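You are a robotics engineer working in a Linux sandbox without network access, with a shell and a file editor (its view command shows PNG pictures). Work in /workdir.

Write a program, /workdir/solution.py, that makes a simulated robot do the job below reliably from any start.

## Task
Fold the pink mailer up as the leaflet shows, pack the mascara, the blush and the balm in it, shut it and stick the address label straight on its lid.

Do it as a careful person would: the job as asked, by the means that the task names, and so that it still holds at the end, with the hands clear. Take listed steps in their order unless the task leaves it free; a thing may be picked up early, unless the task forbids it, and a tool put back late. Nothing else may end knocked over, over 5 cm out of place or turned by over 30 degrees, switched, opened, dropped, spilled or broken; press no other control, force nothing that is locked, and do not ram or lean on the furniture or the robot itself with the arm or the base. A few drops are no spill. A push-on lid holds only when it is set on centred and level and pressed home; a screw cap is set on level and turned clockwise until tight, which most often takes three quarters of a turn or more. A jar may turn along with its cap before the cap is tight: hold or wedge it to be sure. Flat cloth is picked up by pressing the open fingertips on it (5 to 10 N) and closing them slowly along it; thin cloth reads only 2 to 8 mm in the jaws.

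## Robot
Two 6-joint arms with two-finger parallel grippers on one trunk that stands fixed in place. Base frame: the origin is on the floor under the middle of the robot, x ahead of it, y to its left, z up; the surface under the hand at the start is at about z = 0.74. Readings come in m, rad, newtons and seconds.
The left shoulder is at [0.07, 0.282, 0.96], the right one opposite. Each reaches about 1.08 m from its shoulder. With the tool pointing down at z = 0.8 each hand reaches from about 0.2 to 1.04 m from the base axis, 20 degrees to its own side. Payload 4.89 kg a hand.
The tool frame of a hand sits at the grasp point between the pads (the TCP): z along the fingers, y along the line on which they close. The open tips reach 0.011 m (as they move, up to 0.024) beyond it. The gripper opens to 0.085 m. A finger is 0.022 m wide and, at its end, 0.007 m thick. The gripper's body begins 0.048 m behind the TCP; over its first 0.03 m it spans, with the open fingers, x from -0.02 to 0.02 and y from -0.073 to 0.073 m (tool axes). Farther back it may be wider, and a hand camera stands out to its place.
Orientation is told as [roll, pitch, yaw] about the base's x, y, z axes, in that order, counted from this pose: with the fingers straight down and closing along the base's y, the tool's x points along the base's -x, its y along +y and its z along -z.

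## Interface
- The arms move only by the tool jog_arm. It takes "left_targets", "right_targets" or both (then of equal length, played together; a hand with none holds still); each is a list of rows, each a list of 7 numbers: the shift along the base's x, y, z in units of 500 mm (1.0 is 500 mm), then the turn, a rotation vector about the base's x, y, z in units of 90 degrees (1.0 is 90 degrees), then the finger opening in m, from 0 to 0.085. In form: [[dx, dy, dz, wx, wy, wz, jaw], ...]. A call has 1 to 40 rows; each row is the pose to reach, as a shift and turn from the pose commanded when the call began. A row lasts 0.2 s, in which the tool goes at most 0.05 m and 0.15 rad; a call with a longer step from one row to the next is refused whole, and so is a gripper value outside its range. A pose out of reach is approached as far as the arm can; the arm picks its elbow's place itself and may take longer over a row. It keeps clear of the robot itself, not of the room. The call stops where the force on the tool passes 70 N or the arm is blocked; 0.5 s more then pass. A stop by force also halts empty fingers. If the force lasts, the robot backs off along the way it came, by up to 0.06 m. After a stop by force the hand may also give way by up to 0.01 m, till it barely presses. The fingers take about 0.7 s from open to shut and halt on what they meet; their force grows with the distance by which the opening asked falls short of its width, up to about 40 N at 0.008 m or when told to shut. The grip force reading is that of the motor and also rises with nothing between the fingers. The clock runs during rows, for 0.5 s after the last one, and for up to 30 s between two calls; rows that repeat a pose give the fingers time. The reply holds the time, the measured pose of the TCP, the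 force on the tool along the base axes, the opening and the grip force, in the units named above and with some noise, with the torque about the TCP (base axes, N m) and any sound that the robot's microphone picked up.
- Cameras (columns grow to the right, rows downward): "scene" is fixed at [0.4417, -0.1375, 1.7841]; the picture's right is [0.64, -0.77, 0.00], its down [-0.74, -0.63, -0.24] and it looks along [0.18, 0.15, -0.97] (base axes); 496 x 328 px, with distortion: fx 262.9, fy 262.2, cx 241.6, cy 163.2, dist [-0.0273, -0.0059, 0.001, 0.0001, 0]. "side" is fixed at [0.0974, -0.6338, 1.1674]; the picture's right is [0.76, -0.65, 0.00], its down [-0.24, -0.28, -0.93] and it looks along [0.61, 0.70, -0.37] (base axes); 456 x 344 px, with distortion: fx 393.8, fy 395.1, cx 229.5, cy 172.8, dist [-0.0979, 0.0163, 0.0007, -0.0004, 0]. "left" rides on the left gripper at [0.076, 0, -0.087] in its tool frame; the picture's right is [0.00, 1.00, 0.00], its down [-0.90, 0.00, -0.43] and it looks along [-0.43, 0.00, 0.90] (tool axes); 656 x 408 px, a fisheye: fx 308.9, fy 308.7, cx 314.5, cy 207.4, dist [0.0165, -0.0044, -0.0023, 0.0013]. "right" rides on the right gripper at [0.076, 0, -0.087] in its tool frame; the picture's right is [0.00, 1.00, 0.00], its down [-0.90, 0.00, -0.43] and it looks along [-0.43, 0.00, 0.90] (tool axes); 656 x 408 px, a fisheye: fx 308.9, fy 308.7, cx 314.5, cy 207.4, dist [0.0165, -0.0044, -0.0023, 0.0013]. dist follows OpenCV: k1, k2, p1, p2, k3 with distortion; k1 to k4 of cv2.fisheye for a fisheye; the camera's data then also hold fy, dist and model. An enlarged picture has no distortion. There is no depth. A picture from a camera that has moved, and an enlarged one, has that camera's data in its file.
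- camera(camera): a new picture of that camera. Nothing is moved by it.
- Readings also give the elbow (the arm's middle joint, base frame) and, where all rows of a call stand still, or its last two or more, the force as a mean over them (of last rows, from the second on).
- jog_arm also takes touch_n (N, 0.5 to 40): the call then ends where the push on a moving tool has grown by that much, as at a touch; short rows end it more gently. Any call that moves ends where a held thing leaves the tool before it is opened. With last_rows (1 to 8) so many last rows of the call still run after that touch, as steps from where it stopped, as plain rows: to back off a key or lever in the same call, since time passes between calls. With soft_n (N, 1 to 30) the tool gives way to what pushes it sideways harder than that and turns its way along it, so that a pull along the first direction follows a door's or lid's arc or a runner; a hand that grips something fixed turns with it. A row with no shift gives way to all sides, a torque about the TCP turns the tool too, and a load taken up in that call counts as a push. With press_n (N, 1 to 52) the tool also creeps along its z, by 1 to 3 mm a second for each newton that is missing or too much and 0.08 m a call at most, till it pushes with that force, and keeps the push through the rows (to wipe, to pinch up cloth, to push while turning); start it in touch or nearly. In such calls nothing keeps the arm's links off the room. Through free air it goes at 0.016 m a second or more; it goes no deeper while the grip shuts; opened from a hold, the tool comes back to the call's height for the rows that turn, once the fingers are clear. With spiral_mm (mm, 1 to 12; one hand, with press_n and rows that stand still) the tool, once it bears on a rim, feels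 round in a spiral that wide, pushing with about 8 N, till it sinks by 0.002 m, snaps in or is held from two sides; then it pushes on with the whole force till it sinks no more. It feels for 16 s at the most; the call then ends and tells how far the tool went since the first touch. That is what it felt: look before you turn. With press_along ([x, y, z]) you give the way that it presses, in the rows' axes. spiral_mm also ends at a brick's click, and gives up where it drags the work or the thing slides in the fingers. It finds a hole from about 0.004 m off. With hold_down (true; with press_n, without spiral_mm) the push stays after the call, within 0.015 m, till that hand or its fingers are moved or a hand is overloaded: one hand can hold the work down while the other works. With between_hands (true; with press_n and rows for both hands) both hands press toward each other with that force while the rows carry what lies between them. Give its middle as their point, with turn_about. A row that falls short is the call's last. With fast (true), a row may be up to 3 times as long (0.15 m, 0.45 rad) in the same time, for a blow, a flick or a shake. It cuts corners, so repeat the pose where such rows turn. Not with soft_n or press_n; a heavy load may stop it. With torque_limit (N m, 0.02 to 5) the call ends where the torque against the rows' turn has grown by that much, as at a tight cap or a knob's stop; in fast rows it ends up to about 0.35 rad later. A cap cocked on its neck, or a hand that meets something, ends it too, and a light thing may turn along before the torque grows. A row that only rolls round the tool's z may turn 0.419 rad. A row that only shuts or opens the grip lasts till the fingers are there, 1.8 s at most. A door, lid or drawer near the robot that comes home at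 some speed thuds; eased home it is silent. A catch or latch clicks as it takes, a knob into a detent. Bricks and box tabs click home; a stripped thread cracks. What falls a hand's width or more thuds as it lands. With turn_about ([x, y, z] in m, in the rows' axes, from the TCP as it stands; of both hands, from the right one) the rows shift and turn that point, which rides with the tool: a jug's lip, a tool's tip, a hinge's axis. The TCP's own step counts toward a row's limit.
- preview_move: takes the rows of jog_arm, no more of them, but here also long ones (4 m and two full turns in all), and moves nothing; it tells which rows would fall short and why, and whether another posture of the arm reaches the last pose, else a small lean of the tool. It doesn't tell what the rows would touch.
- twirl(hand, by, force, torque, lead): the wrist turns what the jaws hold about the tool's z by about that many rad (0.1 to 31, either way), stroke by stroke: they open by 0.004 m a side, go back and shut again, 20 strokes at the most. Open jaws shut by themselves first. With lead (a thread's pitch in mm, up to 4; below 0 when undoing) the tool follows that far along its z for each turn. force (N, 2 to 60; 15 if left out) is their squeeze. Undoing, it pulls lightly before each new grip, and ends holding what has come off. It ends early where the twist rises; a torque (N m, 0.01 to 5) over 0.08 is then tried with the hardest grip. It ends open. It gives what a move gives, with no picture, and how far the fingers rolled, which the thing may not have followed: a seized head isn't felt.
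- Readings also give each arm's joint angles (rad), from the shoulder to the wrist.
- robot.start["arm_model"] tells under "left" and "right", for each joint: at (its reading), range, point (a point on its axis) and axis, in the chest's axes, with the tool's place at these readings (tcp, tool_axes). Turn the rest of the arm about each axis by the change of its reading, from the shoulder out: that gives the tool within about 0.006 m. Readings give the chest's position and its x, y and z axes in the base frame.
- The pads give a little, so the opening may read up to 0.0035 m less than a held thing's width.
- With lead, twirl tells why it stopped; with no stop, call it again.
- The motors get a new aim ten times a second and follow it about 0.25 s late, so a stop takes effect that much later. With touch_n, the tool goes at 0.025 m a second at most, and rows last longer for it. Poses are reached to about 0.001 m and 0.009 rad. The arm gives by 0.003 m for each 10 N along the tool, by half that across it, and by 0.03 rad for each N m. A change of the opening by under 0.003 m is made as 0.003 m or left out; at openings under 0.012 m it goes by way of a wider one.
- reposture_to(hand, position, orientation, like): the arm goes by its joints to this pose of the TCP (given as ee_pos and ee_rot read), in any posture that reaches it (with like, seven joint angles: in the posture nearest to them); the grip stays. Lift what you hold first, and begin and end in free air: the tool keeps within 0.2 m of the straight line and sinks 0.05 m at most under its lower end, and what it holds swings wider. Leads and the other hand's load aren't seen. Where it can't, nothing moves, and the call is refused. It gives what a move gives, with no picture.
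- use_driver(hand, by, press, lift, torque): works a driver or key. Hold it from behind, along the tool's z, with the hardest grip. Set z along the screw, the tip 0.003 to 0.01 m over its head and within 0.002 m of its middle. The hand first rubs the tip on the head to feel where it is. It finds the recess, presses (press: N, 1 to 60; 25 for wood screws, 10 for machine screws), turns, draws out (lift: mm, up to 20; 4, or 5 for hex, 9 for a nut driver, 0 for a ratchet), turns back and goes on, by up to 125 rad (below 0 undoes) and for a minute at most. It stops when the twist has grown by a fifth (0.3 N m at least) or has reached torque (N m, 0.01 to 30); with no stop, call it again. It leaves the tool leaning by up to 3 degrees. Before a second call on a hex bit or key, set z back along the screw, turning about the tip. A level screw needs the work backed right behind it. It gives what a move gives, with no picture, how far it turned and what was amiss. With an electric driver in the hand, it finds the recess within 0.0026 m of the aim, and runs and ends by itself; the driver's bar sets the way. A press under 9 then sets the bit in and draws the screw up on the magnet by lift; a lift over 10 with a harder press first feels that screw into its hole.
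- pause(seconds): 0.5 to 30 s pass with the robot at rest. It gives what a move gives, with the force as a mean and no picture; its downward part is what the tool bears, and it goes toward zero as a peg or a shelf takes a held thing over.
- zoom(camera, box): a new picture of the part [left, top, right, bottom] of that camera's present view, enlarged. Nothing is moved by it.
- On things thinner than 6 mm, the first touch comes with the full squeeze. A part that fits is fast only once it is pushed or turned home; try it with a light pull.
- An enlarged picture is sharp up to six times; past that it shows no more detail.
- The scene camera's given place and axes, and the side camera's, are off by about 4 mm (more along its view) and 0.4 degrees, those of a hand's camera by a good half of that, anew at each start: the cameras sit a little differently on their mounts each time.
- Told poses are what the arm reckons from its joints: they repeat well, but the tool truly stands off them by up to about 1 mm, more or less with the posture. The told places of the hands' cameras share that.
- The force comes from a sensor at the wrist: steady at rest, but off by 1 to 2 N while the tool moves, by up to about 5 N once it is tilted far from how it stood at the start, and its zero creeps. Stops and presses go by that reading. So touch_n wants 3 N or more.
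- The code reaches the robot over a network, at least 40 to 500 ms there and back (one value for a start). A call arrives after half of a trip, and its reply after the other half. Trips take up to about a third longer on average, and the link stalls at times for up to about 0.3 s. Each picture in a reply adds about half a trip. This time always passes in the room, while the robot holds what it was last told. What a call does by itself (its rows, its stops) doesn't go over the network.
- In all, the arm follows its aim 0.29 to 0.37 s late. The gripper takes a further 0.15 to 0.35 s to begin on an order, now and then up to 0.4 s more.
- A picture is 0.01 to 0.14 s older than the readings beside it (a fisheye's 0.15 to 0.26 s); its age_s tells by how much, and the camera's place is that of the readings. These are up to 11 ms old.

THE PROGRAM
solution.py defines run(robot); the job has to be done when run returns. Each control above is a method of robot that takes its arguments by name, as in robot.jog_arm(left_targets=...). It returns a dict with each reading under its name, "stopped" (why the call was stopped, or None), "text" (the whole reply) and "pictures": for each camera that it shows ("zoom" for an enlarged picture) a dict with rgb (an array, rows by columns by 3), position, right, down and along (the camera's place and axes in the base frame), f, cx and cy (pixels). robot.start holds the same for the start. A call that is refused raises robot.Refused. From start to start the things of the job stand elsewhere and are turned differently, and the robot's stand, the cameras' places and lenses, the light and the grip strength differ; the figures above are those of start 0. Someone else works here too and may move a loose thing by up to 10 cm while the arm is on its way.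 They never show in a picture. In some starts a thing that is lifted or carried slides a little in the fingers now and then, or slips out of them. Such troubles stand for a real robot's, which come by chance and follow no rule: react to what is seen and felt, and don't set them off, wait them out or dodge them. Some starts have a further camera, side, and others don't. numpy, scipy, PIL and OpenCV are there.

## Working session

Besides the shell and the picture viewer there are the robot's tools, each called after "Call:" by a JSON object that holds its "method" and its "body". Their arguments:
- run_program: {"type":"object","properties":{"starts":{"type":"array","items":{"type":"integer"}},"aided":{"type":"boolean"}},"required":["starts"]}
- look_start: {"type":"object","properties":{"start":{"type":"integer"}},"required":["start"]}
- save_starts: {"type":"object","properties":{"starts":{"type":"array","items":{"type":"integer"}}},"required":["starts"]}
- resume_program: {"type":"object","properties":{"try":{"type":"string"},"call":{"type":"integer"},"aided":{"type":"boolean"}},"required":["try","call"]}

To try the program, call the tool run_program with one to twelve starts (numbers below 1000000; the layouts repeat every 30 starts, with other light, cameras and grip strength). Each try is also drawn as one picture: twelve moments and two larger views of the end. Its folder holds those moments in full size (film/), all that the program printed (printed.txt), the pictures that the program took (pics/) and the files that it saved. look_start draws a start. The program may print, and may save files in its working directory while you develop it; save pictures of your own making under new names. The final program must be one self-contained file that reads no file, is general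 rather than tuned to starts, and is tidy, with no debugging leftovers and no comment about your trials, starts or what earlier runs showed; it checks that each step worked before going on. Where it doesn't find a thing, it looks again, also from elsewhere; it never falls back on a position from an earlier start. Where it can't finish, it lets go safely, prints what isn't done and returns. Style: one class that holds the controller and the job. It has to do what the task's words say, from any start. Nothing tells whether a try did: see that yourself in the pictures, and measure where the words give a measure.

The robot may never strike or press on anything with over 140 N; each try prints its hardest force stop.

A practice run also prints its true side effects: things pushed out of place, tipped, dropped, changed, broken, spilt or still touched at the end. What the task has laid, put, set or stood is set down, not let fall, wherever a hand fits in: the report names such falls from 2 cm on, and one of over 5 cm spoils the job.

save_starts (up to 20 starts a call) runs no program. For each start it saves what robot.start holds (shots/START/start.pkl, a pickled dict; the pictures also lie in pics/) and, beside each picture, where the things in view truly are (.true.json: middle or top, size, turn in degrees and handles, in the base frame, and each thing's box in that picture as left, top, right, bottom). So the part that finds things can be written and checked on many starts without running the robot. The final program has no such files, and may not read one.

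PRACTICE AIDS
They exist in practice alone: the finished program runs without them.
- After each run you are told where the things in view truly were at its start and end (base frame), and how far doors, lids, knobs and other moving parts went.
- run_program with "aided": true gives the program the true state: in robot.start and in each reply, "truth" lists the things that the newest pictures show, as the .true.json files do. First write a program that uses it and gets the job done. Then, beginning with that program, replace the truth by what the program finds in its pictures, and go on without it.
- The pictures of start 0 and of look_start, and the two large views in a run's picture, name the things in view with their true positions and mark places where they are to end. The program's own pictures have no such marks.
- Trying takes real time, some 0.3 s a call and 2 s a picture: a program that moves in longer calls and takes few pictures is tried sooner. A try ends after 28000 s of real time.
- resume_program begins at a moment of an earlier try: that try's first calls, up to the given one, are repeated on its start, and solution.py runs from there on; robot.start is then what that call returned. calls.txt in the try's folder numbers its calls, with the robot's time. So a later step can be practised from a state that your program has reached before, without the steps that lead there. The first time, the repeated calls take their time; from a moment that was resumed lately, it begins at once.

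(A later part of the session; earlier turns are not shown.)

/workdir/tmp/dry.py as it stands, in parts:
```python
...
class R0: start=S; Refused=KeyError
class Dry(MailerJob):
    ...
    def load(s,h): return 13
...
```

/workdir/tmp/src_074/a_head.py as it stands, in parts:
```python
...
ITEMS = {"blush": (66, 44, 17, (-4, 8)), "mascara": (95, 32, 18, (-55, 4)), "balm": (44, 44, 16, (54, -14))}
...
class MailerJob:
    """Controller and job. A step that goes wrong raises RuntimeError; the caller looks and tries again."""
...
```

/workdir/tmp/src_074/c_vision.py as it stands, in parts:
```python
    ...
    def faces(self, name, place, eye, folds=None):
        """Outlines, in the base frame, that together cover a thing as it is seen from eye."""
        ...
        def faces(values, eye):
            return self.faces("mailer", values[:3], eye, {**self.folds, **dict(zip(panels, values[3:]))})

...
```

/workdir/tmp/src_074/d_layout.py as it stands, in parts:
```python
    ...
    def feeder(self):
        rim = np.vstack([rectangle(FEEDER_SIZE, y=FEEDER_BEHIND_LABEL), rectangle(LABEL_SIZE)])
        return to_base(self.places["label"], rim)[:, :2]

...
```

```bash
cd /workdir && echo "--- 23"; grep -n -B9 -A4 'passed its limit' runs/074_start23/log.txt | cut -c1-250; echo "--- 11"; sed -n '/STEP make room/,/STEP fold the front/p' runs/074_start11/log.txt | cut -c1-200 | grep -v 'make_way\|rise' | head -60
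```

```text
--- 23
169-161 jog_arm t=385 rise:278<view_mailer:504 L[-30,-5,268] F[-1,-1,-1] w0.0 g24 R[229,-45,270] F[0,0,-1] w0.0 g24 | M421,31,-91 Fwall=60 Bwall=57 LFear=74 LBear=72 LLwing=17 LOwall=40 RFear=71 RBear=69
170-162 jog_arm t=389 view_mailer:505<look:523 L[-115,49,290] F[1,0,0] w84.8 g0 R[114,51,290] F[0,-1,0] w85.3 g0 | M421,31,-91 Fwall=60 Bwall=57 LFear=74 LBear=72 LLwing=17 LOwall=40 RFear=71 RBear=72
171-## look share 0.94 at [420.5, 30.7, -90.4] err -0.5,-0.3,0.6 Fwall 58/60 Bwall 57/57 LFear 76/74 LBear 70/72 LLwing 16/17 LOwall 41/40 RFear 71/71 RBear 71/72 ROwall 42/0
172-## look share 0.94 at [420.5, 30.7, -90.4] err -0.5,-0.3,0.6 Fwall 58/60 Bwall 57/57 LFear 76/74 LBear 70/72 LLwing 16/17 LOwall 41/40 RFear 71/71 RBear 71/72 ROwall 42/0
173-## STEP lock the left side wall call 164
174-165 jog_arm t=395 make_way:284<slide:727 L[-240,78,303] F[0,0,0] w84.8 g0 R[240,81,303] F[0,0,0] w85.3 g0 | M421,31,-91 Fwall=60 Bwall=57 LFear=74 LBear=72 LLwing=17 LOwall=40 RFear=71 RBear=72
175-166 jog_arm t=397 slide:728<bring:745 L[-53,5,151] F[-1,-1,1] w0.0 g22 R[52,5,150] F[0,0,0] w0.0 g23 | M421,31,-91 Fwall=60 Bwall=57 LFear=74 LBear=72 LLwing=17 LOwall=40 RFear=71 RBear=72
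176-167 jog_arm t=399 slide:729<bring:745 L[-52,5,11] F[0,-1,1] w0.0 g22 R[52,5,10] F[0,-1,0] w0.0 g23 | M421,31,-91 Fwall=60 Bwall=57 LFear=74 LBear=72 LLwing=17 LOwall=40 RFear=71 RBear=72 ROwall=40
177-168 jog_arm t=400 slide:730<bring:745 L[-52,5,4] F[-1,-2,8] w0.0 g22 R[52,5,4] F[1,-3,9] w0.0 g23 | M421,31,-91 Fwall=60 Bwall=57 LFear=74 LBear=72 LLwing=17 LOwall=40 RFear=71 RBear=72 ROwall=40
178:169 jog_arm t=403 slide:732<bring:745 L[-53,42,4] F[0,0,2] w0.0 g22 R[52,42,5] F[1,-2,2] w0.0 g0 STOP stopped in row 8 (right hand): the force on the tool passed its limit at 70 N (the readings are from after the | M461,29,-91 Fwall=60 Bwall=57 L
179-170 jog_arm t=405 back_off:294 R[77,42,70] F[0,-1,0] w0.0 g0 | M461,29,-91 Fwall=60 Bwall=57 LFear=73 LBear=72 LLwing=17 LOwall=38 RFear=71 RBear=71 ROwall=39
180-171 jog_arm t=407 back_off:294 L[-77,42,70] F[-1,-1,0] w0.0 g22 | M461,29,-91 Fwall=60 Bwall=57 LFear=73 LBear=72 LLwing=17 LOwall=38 RFear=71 RBear=71 ROwall=39
181-172 jog_arm t=409 rise:278<back_off:298 L[-77,41,268] F[-1,-1,0] w0.0 g22 | M461,29,-91 Fwall=60 Bwall=57 LFear=73 LBear=72 LLwing=17 LOwall=38 RFear=71 RBear=71 ROwall=39
182-173 jog_arm t=410 rise:278<back_off:298 R[77,42,268] F[0,0,-1] w0.0 g0 | M461,29,-91 Fwall=60 Bwall=57 LFear=73 LBear=72 LLwing=17 LOwall=38 RFear=71 RBear=71 ROwall=39
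--- 11
## STEP make room for the mailer call 17
20 jog_arm t=27 locate:564<locate:1262 L[202,163,105] F[0,0,0] w85.3 g0 | M783,73,68
## spot mascara [ 740.  316. -110.] 0.77
## measure mascara [3.6 1.  4.1] 0.95
## locate mascara [ 743.6  317.  -105.9] err -0.4,1.0,0.1
22 jog_arm t=29 grasp:678<make_room:702 L[211,127,28] F[0,0,1] w56.4 g0 | M783,73,68
23 jog_arm t=31 grasp:679<make_room:702 L[211,127,18] F[0,0,0] w56.4 g0 STOP stopped in row 1 (left hand): the force on the tool changed by as much as was asked; the commanded pose now li | M783,73,68
24 jog_arm t=32 grip:258<back_off:293 L[211,127,21] F[0,0,0] w70.4 g0 | M783,73,68
25 jog_arm t=34 back_off:294 L[211,127,91] F[0,0,-1] w70.4 g0 | M783,73,68
## STEP make room for the mailer call 26
28 jog_arm t=40 locate:564<locate:1262 L[207,167,105] F[0,0,0] w85.3 g0 | M783,73,68
## spot mascara [ 696.  348. -110.] 0.76
## measure mascara [0.9 1.3 4.5] 0.97
32 jog_arm t=47 locate:564<locate:1262 L[239,219,105] F[1,0,0] w85.3 g0 | M783,73,68
## spot mascara [ 696.  352. -110.] 0.79
## measure mascara [ 1.5 -2.8  4. ] 0.92
## locate mascara [ 697.5  349.2 -106. ] err -0.5,0.2,-1.0
34 jog_arm t=50 grasp:678<make_room:702 L[224,182,27] F[0,0,0] w56.4 g0 | M783,73,68
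35 jog_arm t=51 grasp:679<make_room:702 L[224,182,17] F[0,0,1] w56.4 g0 STOP stopped in row 1 (left hand): the force on the tool changed by as much as was asked; the commanded pose now li | M783,73,68
36 jog_arm t=53 grip:258<back_off:293 L[224,182,20] F[0,0,0] w70.4 g0 | M783,73,68
37 jog_arm t=55 back_off:294 L[224,182,90] F[1,0,0] w70.4 g0 | M783,73,68
39 jog_arm t=61 view_mailer:505<look:523 L[107,93,290] F[0,0,0] w85.3 g0 R[-107,7,289] F[0,0,0] w85.3 g0 | M783,73,68
## look share 0.98 at [781.9, 73.5, 67.9] err -1.1,0.5,-0.1
## STEP fold the front wall up call 41
```

```bash
cd /workdir && echo "--- 24"; sed -n '/STEP pack the blush/,/STEP shut/p' runs/074_start24/log.txt | cut -d'|' -f1 | cut -c1-170 | grep -v 'make_way\|rise\|look share\|view_mailer'; for s in 16 21; do echo "--- $s"; sed -n '/STEP pack the blush/,/STEP pack the mascara/p' runs/074_start$s/log.txt | cut -d'|' -f1 | cut -c1-170 | grep -v 'make_way\|rise\|look share\|view_mailer' | head -20; done
```

```text
--- 24
## STEP pack the blush call 211
213 jog_arm t=498 locate:564<locate:1262 L[-254,220,105] F[1,0,0] w84.8 g0 
## spot blush [896. 268. -90.] 0.89
## measure blush [ 3.4  1.6 -3.5] 1.0
## locate blush [899.4 269.6 -93.5] err -0.6,-0.4,0.5
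215 jog_arm t=500 grasp:678<pack:1024 L[-250,260,27] F[1,0,0] w67.6 g0 
216 jog_arm t=501 grasp:679<pack:1024 L[-251,260,7] F[0,1,0] w67.6 g0 
217 jog_arm t=503 grasp:681<pack:1024 L[-251,260,7] F[0,0,-1] w42.0 g0 
218 jog_arm t=505 grip:258<back_off:293 L[-251,260,9] F[0,0,-1] w56.0 g0 
219 jog_arm t=507 back_off:294 L[-251,259,80] F[0,0,-1] w56.0 g0 
## STEP pack the blush call 223
225 jog_arm t=520 locate:564<locate:1262 L[-253,220,104] F[0,1,0] w85.2 g0 
## spot blush [ 956.  340. -100.] 0.72
## measure blush [4.2 3.2 3.9] 0.74
229 jog_arm t=526 locate:564<locate:1262 L[-349,282,289] F[0,1,0] w85.2 g0 left hand out of reach, approached as far as the arm can: row 8 (row 8: joint 3 at its end (1 i
## STEP pack the blush call 232
234 jog_arm t=538 locate:564<locate:1262 L[-328,280,106] F[0,1,0] w85.2 g0 
## spot blush [ 956.  344. -100.] 0.89
## measure blush [ 4.4 -1.9  4. ] 0.99
## locate blush [960.4 342.1 -96. ] err 0.4,0.1,-0.0
236 jog_arm t=540 grasp:678<pack:1024 L[-323,320,28] F[0,1,1] w68.4 g0 
237 jog_arm t=541 grasp:679<pack:1024 L[-323,320,7] F[0,0,0] w68.4 g0 
238 jog_arm t=543 grasp:681<pack:1024 L[-323,320,8] F[0,0,0] w43.6 g4 
## spot blush [956. 340. -90.] 0.85
## measure blush [ 4.3  1.6 -5.8] 0.92
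240 jog_arm t=548 pack:1032 L[-3,8,41] F[1,0,-1] w43.6 g5 
241 jog_arm t=550 set_down:692<pack:1033 L[-3,7,12] F[0,0,0] w43.6 g4 
242 jog_arm t=552 grip:258<set_down:693 L[-3,7,13] F[0,0,0] w49.2 g0 
243 jog_arm t=554 pack:1035 L[-190,-40,150] F[1,0,-1] w49.2 g0 
## STEP pack the mascara call 247
249 jog_arm t=566 locate:564<locate:1262 L[-385,-59,104] F[0,0,0] w85.2 g0 
## spot mascara [616. 412. -90.] 0.82
## measure mascara [ 3.7 -0.5  6. ] 0.86
## locate mascara [619.7 411.5 -84. ] err -0.3,0.5,-0.0
251 jog_arm t=568 grasp:678<pack:1024 L[-392,-20,27] F[1,1,0] w56.4 g0 
252 jog_arm t=570 grasp:679<pack:1024 L[-392,-20,7] F[0,0,0] w56.4 g0 
253 jog_arm t=571 grasp:681<pack:1024 L[-392,-20,7] F[1,0,-1] w31.6 g4 
## spot mascara [616. 412. -80.] 0.75
## measure mascara [ 4.1  0.2 -4.3] 0.9
255 jog_arm t=575 pack:1032 L[-56,4,40] F[1,0,-1] w31.6 g4 
256 jog_arm t=577 set_down:692<pack:1033 L[-56,5,13] F[1,0,-1] w31.6 g4 
257 jog_arm t=579 grip:258<set_down:693 L[-55,5,14] F[1,0,-1] w37.2 g0 
258 jog_arm t=582 pack:1035 L[-191,-40,149] F[1,1,0] w37.2 g0 
## STEP pack the balm call 262
264 jog_arm t=593 locate:564<locate:1262 R[292,-107,105] F[0,0,-1] w84.8 g0 
## spot balm [ 572. -268.  -90.] 0.9
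## measure balm [ 1.9 -0.  -0. ] 0.75
## locate balm [ 573.9 -268.   -90. ] err -1.1,1.0,43.0
266 jog_arm t=595 grasp:678<pack:1024 R[288,-65,27] F[0,0,0] w67.6 g0 
267 jog_arm t=597 grasp:679<pack:1024 R[287,-65,7] F[0,0,0] w67.6 g0 
268 jog_arm t=598 grasp:681<pack:1024 R[287,-65,7] F[0,0,0] w43.6 g3 
269 jog_arm t=600 grip:258<back_off:293 R[287,-65,10] F[0,0,-1] w58.4 g0 
270 jog_arm t=602 back_off:294 R[287,-65,80] F[0,0,0] w58.4 g0 
## STEP pack the balm call 274
276 jog_arm t=615 locate:564<locate:1262 R[287,-105,105] F[0,0,0] w85.2 g0 
## spot balm [ 572. -268.  -90.] 0.88
## measure balm [ 2.2  1.  -0.4] 0.77
## locate balm [ 574.2 -267.   -90.4] err -0.8,1.0,43.6
278 jog_arm t=616 grasp:678<pack:1024 R[286,-65,28] F[0,0,0] w68.0 g0 
279 jog_arm t=618 grasp:679<pack:1024 R[286,-65,8] F[0,0,0] w68.0 g0 
280 jog_arm t=620 grasp:681<pack:1024 R[286,-65,7] F[1,0,-1] w43.6 g4 
281 jog_arm t=621 grip:258<back_off:293 R[286,-65,10] F[0,0,-1] w58.0 g0 
282 jog_arm t=623 back_off:294 R[286,-65,80] F[0,0,-1] w58.0 g0 
## STEP pack the balm call 286
288 jog_arm t=636 locate:564<locate:1262 R[286,-105,105] F[0,0,0] w85.2 g0 
## spot balm [ 572. -264.  -90.] 0.87
## measure balm [ 2.2 -1.8  3.3] 0.75
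## locate balm [ 574.2 -265.8  -86.7] err -0.8,1.2,-41.7
290 jog_arm t=638 grasp:678<pack:1024 R[285,-64,27] F[0,0,0] w68.0 g0 
291 jog_arm t=639 grasp:679<pack:1024 R[285,-65,7] F[0,0,0] w68.0 g0 
292 jog_arm t=641 grasp:681<pack:1024 R[285,-64,7] F[0,0,-1] w43.6 g4 
293 jog_arm t=644 pack:1032 R[53,-14,41] F[0,1,-1] w43.6 g4 
294 jog_arm t=646 set_down:692<pack:1033 R[54,-13,21] F[1,0,0] w43.6 g4 STOP stopped in row 3 (right hand): the force on the tool changed by as much as was asked; the com
295 jog_arm t=648 grip:258<set_down:693 R[54,-13,22] F[1,0,-1] w49.2 g0 
296 jog_arm t=650 pack:1035 R[190,-40,150] F[0,0,0] w49.2 g0 
## STEP shut the lid call 300
--- 16
## STEP pack the blush call 241
243 jog_arm t=588 locate:564<locate:1262 L[-289,-151,105] F[0,1,0] w85.3 g0 
## spot blush [516. 328. -60.] 0.91
## measure blush [3.8 2.6 1.7] 1.0
## locate blush [519.8 330.6 -58.3] err -0.2,0.6,-0.3
245 jog_arm t=591 grasp:678<pack:1024 L[-310,-118,27] F[-1,0,0] w68.0 g0 
246 jog_arm t=592 grasp:679<pack:1024 L[-310,-118,7] F[0,0,0] w68.0 g0 
247 jog_arm t=594 grasp:681<pack:1024 L[-310,-118,7] F[0,0,-1] w43.5 g4 
248 jog_arm t=596 grip:258<back_off:293 L[-310,-117,10] F[0,0,-1] w57.5 g0 
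249 jog_arm t=598 back_off:294 L[-310,-118,80] F[0,1,-1] w57.5 g0 
## STEP pack the blush call 253
255 jog_arm t=612 locate:564<locate:1262 L[-289,-152,105] F[1,0,0] w85.3 g0 
## spot blush [516. 328. -60.] 0.9
## measure blush [4.8 3.1 1.8] 1.0
## locate blush [520.8 331.1 -58.2] err -0.2,1.1,-0.2
257 jog_arm t=615 grasp:678<pack:1024 L[-311,-117,26] F[0,0,0] w68.3 g0 
258 jog_arm t=616 grasp:679<pack:1024 L[-311,-118,7] F[0,0,0] w68.3 g0 
259 jog_arm t=618 grasp:681<pack:1024 L[-311,-117,6] F[0,0,0] w43.5 g5 
## spot blush [516. 328. -60.] 0.88
## measure blush [4.5 3.9 1.6] 0.86
--- 21
## STEP pack the blush call 268
270 jog_arm t=626 locate:564<locate:1262 L[-297,-69,105] F[0,0,0] w85.3 g0 
## spot blush [592. 348. -30.] 0.91
## measure blush [2.1 3.8 4.3] 0.97
## locate blush [594.1 351.8 -25.7] err 0.1,0.8,-0.7
272 jog_arm t=629 grasp:678<pack:1024 L[-331,-48,27] F[0,0,0] w68.5 g0 
273 jog_arm t=630 grasp:679<pack:1024 L[-331,-48,17] F[-1,-1,0] w68.5 g0 STOP stopped in row 1 (left hand): the force on the tool changed by as much as was asked; the com
274 jog_arm t=632 grip:258<back_off:293 L[-331,-48,22] F[-1,-1,0] w83.1 g0 
275 jog_arm t=634 back_off:294 L[-331,-48,91] F[0,0,0] w83.1 g0 
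## STEP pack the blush call 279
281 jog_arm t=649 locate:564<locate:1262 L[-295,-65,105] F[-1,0,0] w83.1 g0 
## spot blush [656. 344. -30.] 0.88
## measure blush [5.  4.2 3.4] 0.98
285 jog_arm t=657 locate:564<locate:1262 L[-357,-9,105] F[-1,0,1] w83.1 g0 
## spot blush [656. 348. -30.] 0.91
## measure blush [ 5.3 -0.6  3.6] 0.98
## locate blush [661.3 347.4 -26.4] err 1.3,-0.6,-0.4
287 jog_arm t=662 grasp:678<pack:1024 L[-328,19,27] F[-1,0,0] w68.5 g0 
288 jog_arm t=664 grasp:679<pack:1024 L[-328,20,7] F[0,-1,0] w68.5 g0 
289 jog_arm t=665 grasp:681<pack:1024 L[-328,20,8] F[0,0,0] w43.7 g6 
```

```bash
cd /workdir && for s in 20 26 28; do echo "--- $s"; grep -A16 -B3 'pack:.*left the tool' runs/074_start$s/log.txt | cut -d'|' -f1 | cut -c1-150 | grep -v 'make_way\|rise\|look share\|view_mailer'; done; grep -c . runs/074_start26/log.txt; ls runs/074_start26 runs/074_start26/film
```

```text
--- 20
242 jog_arm t=595 grasp:681<pack:1024 L[-380,87,7] F[1,0,0] w43.7 g5 
## spot blush [728. 416. -10.] 0.9
## measure blush [0.9 3.6 0. ] 0.94
244 jog_arm t=598 pack:1032 L[-346,64,118] F[1,0,0] w42.1 g0 STOP stopped in row 6 (left hand): the held thing left the tool; the commanded pose is no
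245 jog_arm t=600 grip:258<back_off:293 L[-346,64,121] F[0,0,0] w56.2 g0 
246 jog_arm t=602 back_off:294 L[-346,64,190] F[0,0,0] w56.2 g0 
## STEP pack the blush call 250
252 jog_arm t=618 locate:564<locate:1262 L[-341,80,105] F[1,0,0] w84.6 g0 
## spot blush [728. 416. -10.] 0.91
## measure blush [0.2 4.2 1.3] 0.99
## locate blush [728.2 420.2  -8.7] err 1.2,0.2,-0.7
254 jog_arm t=620 grasp:678<pack:1024 L[-382,88,27] F[1,0,1] w67.9 g0 
255 jog_arm t=622 grasp:679<pack:1024 L[-382,88,7] F[1,0,0] w67.9 g0 
256 jog_arm t=624 grasp:681<pack:1024 L[-382,88,7] F[0,1,0] w43.7 g5 
## spot blush [728. 416. -10.] 0.89
## measure blush [1.1 5.2 1. ] 0.88
--- 26
238 jog_arm t=552 grasp:681<pack:1024 L[-331,12,8] F[0,0,-1] w31.5 g7 
## spot mascara [652. 348. -10.] 0.78
## measure mascara [-1.8  3.   4. ] 0.95
240 jog_arm t=557 pack:1032 L[-150,-27,117] F[1,0,0] w29.0 g0 STOP stopped in row 17 (left hand): the held thing left the tool; the commanded pose is 
241 jog_arm t=559 grip:258<back_off:293 L[-150,-27,119] F[0,0,0] w43.0 g0 
242 jog_arm t=561 back_off:294 L[-145,-27,188] F[1,0,-1] w43.0 g0 
## STEP pack the mascara call 246
248 jog_arm t=574 locate:564<locate:1262 L[-292,8,105] F[0,0,-1] w84.7 g0 
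## spot mascara [604. 224. -80.] 0.47
## measure mascara [-0.4 -1.1 -1.6] 0.76
252 jog_arm t=583 locate:564<locate:1262 L[-232,-63,106] F[0,0,0] w84.7 g0 
## spot mascara [604. 224. -80.] 0.79
## measure mascara [ 0.9 -2.3 -2.2] 0.97
## locate mascara [604.9 221.7 -82.2] err 0.9,-0.3,-0.2
--- 28
275 jog_arm t=627 grasp:681<pack:1024 L[-343,186,8] F[1,0,-1] w31.7 g5 
## spot mascara [ 824.  364. -160.] 0.71
## measure mascara [ 0.8 -1.4  0.7] 0.72
277 jog_arm t=630 pack:1032 L[-244,39,120] F[0,0,0] w29.2 g0 STOP stopped in row 10 (left hand): the held thing left the tool; the commanded pose is n
278 jog_arm t=632 grip:258<back_off:293 L[-244,39,121] F[1,0,-1] w43.2 g0 
279 jog_arm t=634 back_off:294 L[-244,39,191] F[0,0,-1] w43.2 g0 
## STEP pack the mascara call 283
285 jog_arm t=647 locate:564<locate:1262 L[-381,172,105] F[1,0,0] w85.3 g0 
## spot mascara [ 736.  308. -130.] 0.45
## measure mascara [ -7.5 -10.4  -1.3] 0.89
289 jog_arm t=655 locate:564<locate:1262 L[-306,61,104] F[0,1,0] w85.3 g0 
## spot mascara [ 728.  300. -130.] 0.8
## measure mascara [ 1.7 -1.6 -0.5] 0.88
## locate mascara [ 729.7  298.4 -130.5] err 0.7,0.4,-0.5
366
runs/074_start26:
calls.txt
film
film.png
held.png
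log.txt
pics
printed.txt
solution.py
state_0.pkl
state_101.pkl
state_114.pkl
state_127.pkl
state_137.pkl
state_147.pkl
state_17.pkl
state_181.pkl
state_202.pkl
state_217.pkl
state_232.pkl
state_246.pkl
state_265.pkl
state_279.pkl
state_295.pkl
state_318.pkl
state_32.pkl
state_63.pkl
state_89.pkl

runs/074_start26/film:
00_0s.png
01_19s.png
02_58s.png
03_86s.png
04_133s.png
05_168s.png
06_239s.png
07_305s.png
08_434s.png
09_538s.png
10_702s.png
11_763s.png
```

```bash
cd /workdir && grep -B1 'passed its limit' runs/063_start3/log.txt runs/073_start9/log.txt | cut -c1-330; for d in runs/069_start* runs/074_start*; do echo -n "$d: "; sed -n '/STEP lock the left/,/pin_base/p' $d/log.txt | grep 'slide:7[0-9]*<' | sed -n '5p' | cut -d' ' -f5-12,14,15 | cut -c1-120; echo; done | grep -v '^$'
```

```text
runs/063_start3/log.txt-190 jog_arm t=458 slide:710<bring:725 L[-52,4,3] F[1,-3,13] w0.0 g32 R[53,5,3] F[2,-3,13] w0.0 g33 | M420,20,-90 Fwall=61 Bwall=56 LFear=73 LBear=72 LLwing=17 LOwall=40 RFear=71 RBear=71 ROwall=40
runs/063_start3/log.txt:191 jog_arm t=460 slide:712<bring:725 L[-52,5,4] F[5,-2,7] w1.5 g0 R[52,5,4] F[0,-2,4] w0.0 g33 STOP stopped in row 2 (left hand): the force on the tool passed its limit at 70 N (the readings are from after the  | M422,20,-89 Fwall=61 Bwall=56 LFear=73 LBear=72 LLwing=17 LOwall=40 RFear=71 RBear=71 ROwall
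--
runs/073_start9/log.txt-174 jog_arm t=376 slide:729<bring:744 L[-52,5,4] F[0,-2,13] w0.0 g13 R[52,5,3] F[1,-4,12] w0.0 g16 | M421,21,-91 Fwall=59 Bwall=56 LFear=73 LBear=72 LLwing=17 LOwall=40 RFear=71 RBear=71 ROwall=40
runs/073_start9/log.txt:175 jog_arm t=379 slide:731<bring:744 L[-51,68,5] F[1,0,3] w0.0 g13 R[53,69,4] F[-4,-2,6] w2.0 g0 STOP stopped in row 11 (right hand): the force on the tool passed its limit at 70 N (the readings are from after th | M488,19,-91 Fwall=59 Bwall=56 LFear=73 LBear=72 LLwing=17 LOwall=38 RFear=71 RBear=70 ROwa
runs/069_start1: L[-51,65,30] F[1,-1,-1] w0.0 g25 R[52,65,30] F[0,0,0] w0.0 g26 M540,20,-90 Fwall=59
runs/069_start11: L[-53,77,30] F[0,0,0] w0.0 g26 R[51,76,31] F[-1,0,0] w0.0 g27 M592,19,-91 Fwall=59
runs/069_start12: L[-55,78,30] F[0,0,0] w0.0 g22 R[50,80,30] F[0,-1,0] w0.0 g20 M543,31,-90 Fwall=60
runs/069_start15: L[-52,77,30] F[0,-1,-1] w0.0 g31 R[53,77,30] F[0,1,0] w0.0 g30 M492,20,-90 Fwall=60
runs/069_start19: L[-53,78,30] F[0,0,1] w0.0 g20 R[50,80,30] F[-1,1,0] w0.0 g21 M543,79,-90 Fwall=60
runs/069_start2: L[-51,77,31] F[-1,1,0] w0.0 g31 R[53,74,30] F[0,0,-1] w0.0 g35 M493,69,-90 Fwall=60
runs/069_start29: L[-52,78,30] F[0,0,-1] w0.0 g29 R[52,76,30] F[0,0,0] w0.0 g28 M543,19,-91 Fwall=60
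runs/069_start4: L[-52,78,30] F[0,0,1] w0.0 g23 R[52,78,30] F[-1,1,-2] w0.0 g23 M493,20,-90 Fwall=60
runs/069_start5: L[-51,74,30] F[0,-1,0] w0.0 g24 R[52,77,30] F[-2,0,0] w0.0 g24 M492,40,-90 Fwall=60
runs/069_start6: L[-53,78,30] F[0,1,0] w0.0 g33 R[51,80,30] F[0,0,0] w0.0 g32 M593,29,-90 Fwall=58
runs/069_start7: L[-52,75,30] F[0,0,0] w0.0 g25 R[52,76,30] F[0,-1,0] w0.0 g26 M492,19,-90 Fwall=61
runs/069_start9: L[-51,75,30] F[0,0,0] w0.0 g13 R[53,77,30] F[-1,-1,-1] w0.0 g16 M493,19,-90 Fwall=59
runs/074_start11: L[-54,77,30] F[0,0,0] w0.0 g24 R[50,79,31] F[0,0,0] w0.0 g24 M592,19,-90 Fwall=60
runs/074_start16: L[-53,78,30] F[0,-1,-2] w0.0 g19 R[51,80,30] F[0,1,-1] w0.0 g18 M543,19,-90 Fwall=60
runs/074_start17: L[-51,78,30] F[-1,0,-1] w0.0 g16 R[52,77,30] F[1,0,-1] w0.0 g12 M492,40,-90 Fwall=60
runs/074_start18: 
runs/074_start20: L[-55,79,31] F[0,0,0] w0.0 g29 R[49,81,29] F[-1,-2,-1] w0.0 g28 M592,41,-90 Fwall=60
runs/074_start21: L[-52,74,29] F[0,0,0] w0.0 g22 R[53,76,30] F[0,0,0] w0.0 g22 M492,20,-89 Fwall=59
runs/074_start22: L[-53,79,30] F[0,0,0] w0.0 g20 R[51,80,30] F[-1,0,0] w0.0 g18 M593,19,-90 Fwall=60
runs/074_start23: L[-52,4,150] F[0,0,0] w0.0 g24 R[51,6,150] F[0,0,0] w0.0 g24 M461,29,-91 Fwall=60
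runs/074_start24: L[-53,77,30] F[0,0,-1] w0.0 g16 R[52,78,30] F[0,0,-1] w0.0 g17 M593,20,-90 Fwall=59
runs/074_start26: L[-53,79,30] F[-1,0,-2] w0.0 g30 R[51,81,30] F[-1,0,0] w0.0 g28 M543,21,-90 Fwall=60
runs/074_start27: L[-55,80,30] F[-1,0,1] w0.0 g31 R[50,80,30] F[0,-1,1] w0.0 g31 M594,20,-90 Fwall=59
runs/074_start28: L[-52,75,30] F[0,0,0] w0.0 g22 R[52,77,30] F[0,0,-1] w0.0 g23 M492,20,-90 Fwall=60
```

```bash
cd /workdir && cat > tmp/t7.py <<'E'
from dry import *
import json,glob
for s in range(30):
    T={}
    for f in glob.glob(f'/workdir/shots/{s}/pics/*.true.json'):
        d=json.load(open(f)); d=d if isinstance(d,list) else d.get('things',d)
        for t in d: T[t['name']]=t
    j=MailerJob(R0)
    try:
        for n,k in(('label','address label'),('balm','balm'),('blush','blush'),('mascara','mascara')):
            t=T[k]; j.places[n]=np.array([t['centre'][0]*1000,t['centre'][1]*1000,t['yaw']-(90 if n in('blush','mascara') else 0)])
    except KeyError as e: print(s,'missing',e); continue
    f=lambda n:j.faces(n,j.places[n],None)[0][:,:2]
    print(s,'balm-feeder',round(cKDTree(j.feeder()).query(j.places['balm'][:2])[0]),'blush-mascara',round(cKDTree(f('blush')).query(f('mascara'))[0].min()),np.round([j.places[n][:2] for n in ITEMS]).astype(int).tolist())
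E
cd tmp && python3 t7.py; cat ed.py
```

```text
0 balm-feeder 135 blush-mascara 197 [[520, 375], [802, 377], [535, -276]]
1 balm-feeder 61 blush-mascara 159 [[550, 418], [756, 293], [738, -245]]
2 balm-feeder 157 blush-mascara 96 [[529, 327], [673, 441], [536, -313]]
3 balm-feeder 239 blush-mascara 89 [[484, 336], [621, 385], [516, -283]]
4 balm-feeder 167 blush-mascara 60 [[799, 233], [798, 380], [489, -364]]
5 balm-feeder 195 blush-mascara 52 [[653, 372], [514, 380], [458, -151]]
6 balm-feeder 74 blush-mascara 241 [[586, 351], [878, 266], [716, -193]]
7 balm-feeder 204 blush-mascara 33 [[591, 453], [707, 441], [851, -101]]
8 balm-feeder 32 blush-mascara 124 [[564, 341], [761, 312], [664, -390]]
9 balm-feeder 147 blush-mascara 99 [[643, 374], [715, 202], [565, -385]]
10 balm-feeder 74 blush-mascara 106 [[672, 367], [818, 243], [546, -381]]
11 balm-feeder 90 blush-mascara 27 [[738, 401], [744, 316], [734, -305]]
12 balm-feeder 82 blush-mascara 118 [[753, 364], [597, 447], [639, -183]]
13 balm-feeder 66 blush-mascara 186 [[475, 353], [740, 313], [487, -218]]
14 balm-feeder 120 blush-mascara 169 [[606, 342], [836, 354], [866, -134]]
15 balm-feeder 39 blush-mascara 149 [[793, 190], [815, 411], [601, -296]]
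16 balm-feeder 263 blush-mascara 153 [[521, 284], [703, 435], [532, -201]]
17 balm-feeder 92 blush-mascara 207 [[781, 501], [522, 401], [580, -165]]
18 balm-feeder 110 blush-mascara 128 [[868, 294], [728, 392], [567, -229]]
19 balm-feeder 91 blush-mascara 40 [[836, 269], [752, 288], [534, -280]]
20 balm-feeder 120 blush-mascara 138 [[727, 418], [571, 256], [652, -186]]
21 balm-feeder 61 blush-mascara 69 [[594, 351], [645, 491], [699, -305]]
22 balm-feeder 161 blush-mascara 67 [[700, 403], [831, 341], [666, -162]]
23 balm-feeder 78 blush-mascara 110 [[553, 312], [717, 292], [461, -260]]
24 balm-feeder 186 blush-mascara 229 [[899, 262], [620, 411], [575, -269]]
25 balm-feeder 192 blush-mascara 254 [[465, 253], [763, 361], [513, -349]]
26 balm-feeder 171 blush-mascara 64 [[554, 237], [652, 350], [559, -331]]
27 balm-feeder 86 blush-mascara 133 [[638, 375], [829, 287], [638, -304]]
28 balm-feeder 48 blush-mascara 201 [[582, 291], [826, 363], [482, -326]]
29 balm-feeder 78 blush-mascara 116 [[798, 270], [613, 328], [628, -225]]
def rep(f,*pairs):
    p='/workdir/src/'+f; import glob; p=glob.glob(p+'*')[0]; s=open(p).read()
    for a,b in zip(pairs[::2],pairs[1::2]):
        assert s.count(a)==1,(f,s.count(a),a); s=s.replace(a,b)
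    open(p,'w').write(s)
def fun(f,name,new):
    """replace one method"""
    import glob,re; p=glob.glob('/workdir/src/'+f+'*')[0]; s=open(p).read()
    m=re.search(r'(    @staticmethod\n)?    def '+name+r'\(.*?(?=\n    @static|\n    def |\n    # ---|\n\ndef run|\Z)',s,re.S); assert m,name
    open(p,'w').write(s[:m.start()]+new.strip('\n')+'\n'+s[m.end():] if new.strip() else s[:m.start()]+s[m.end()+1:])
```

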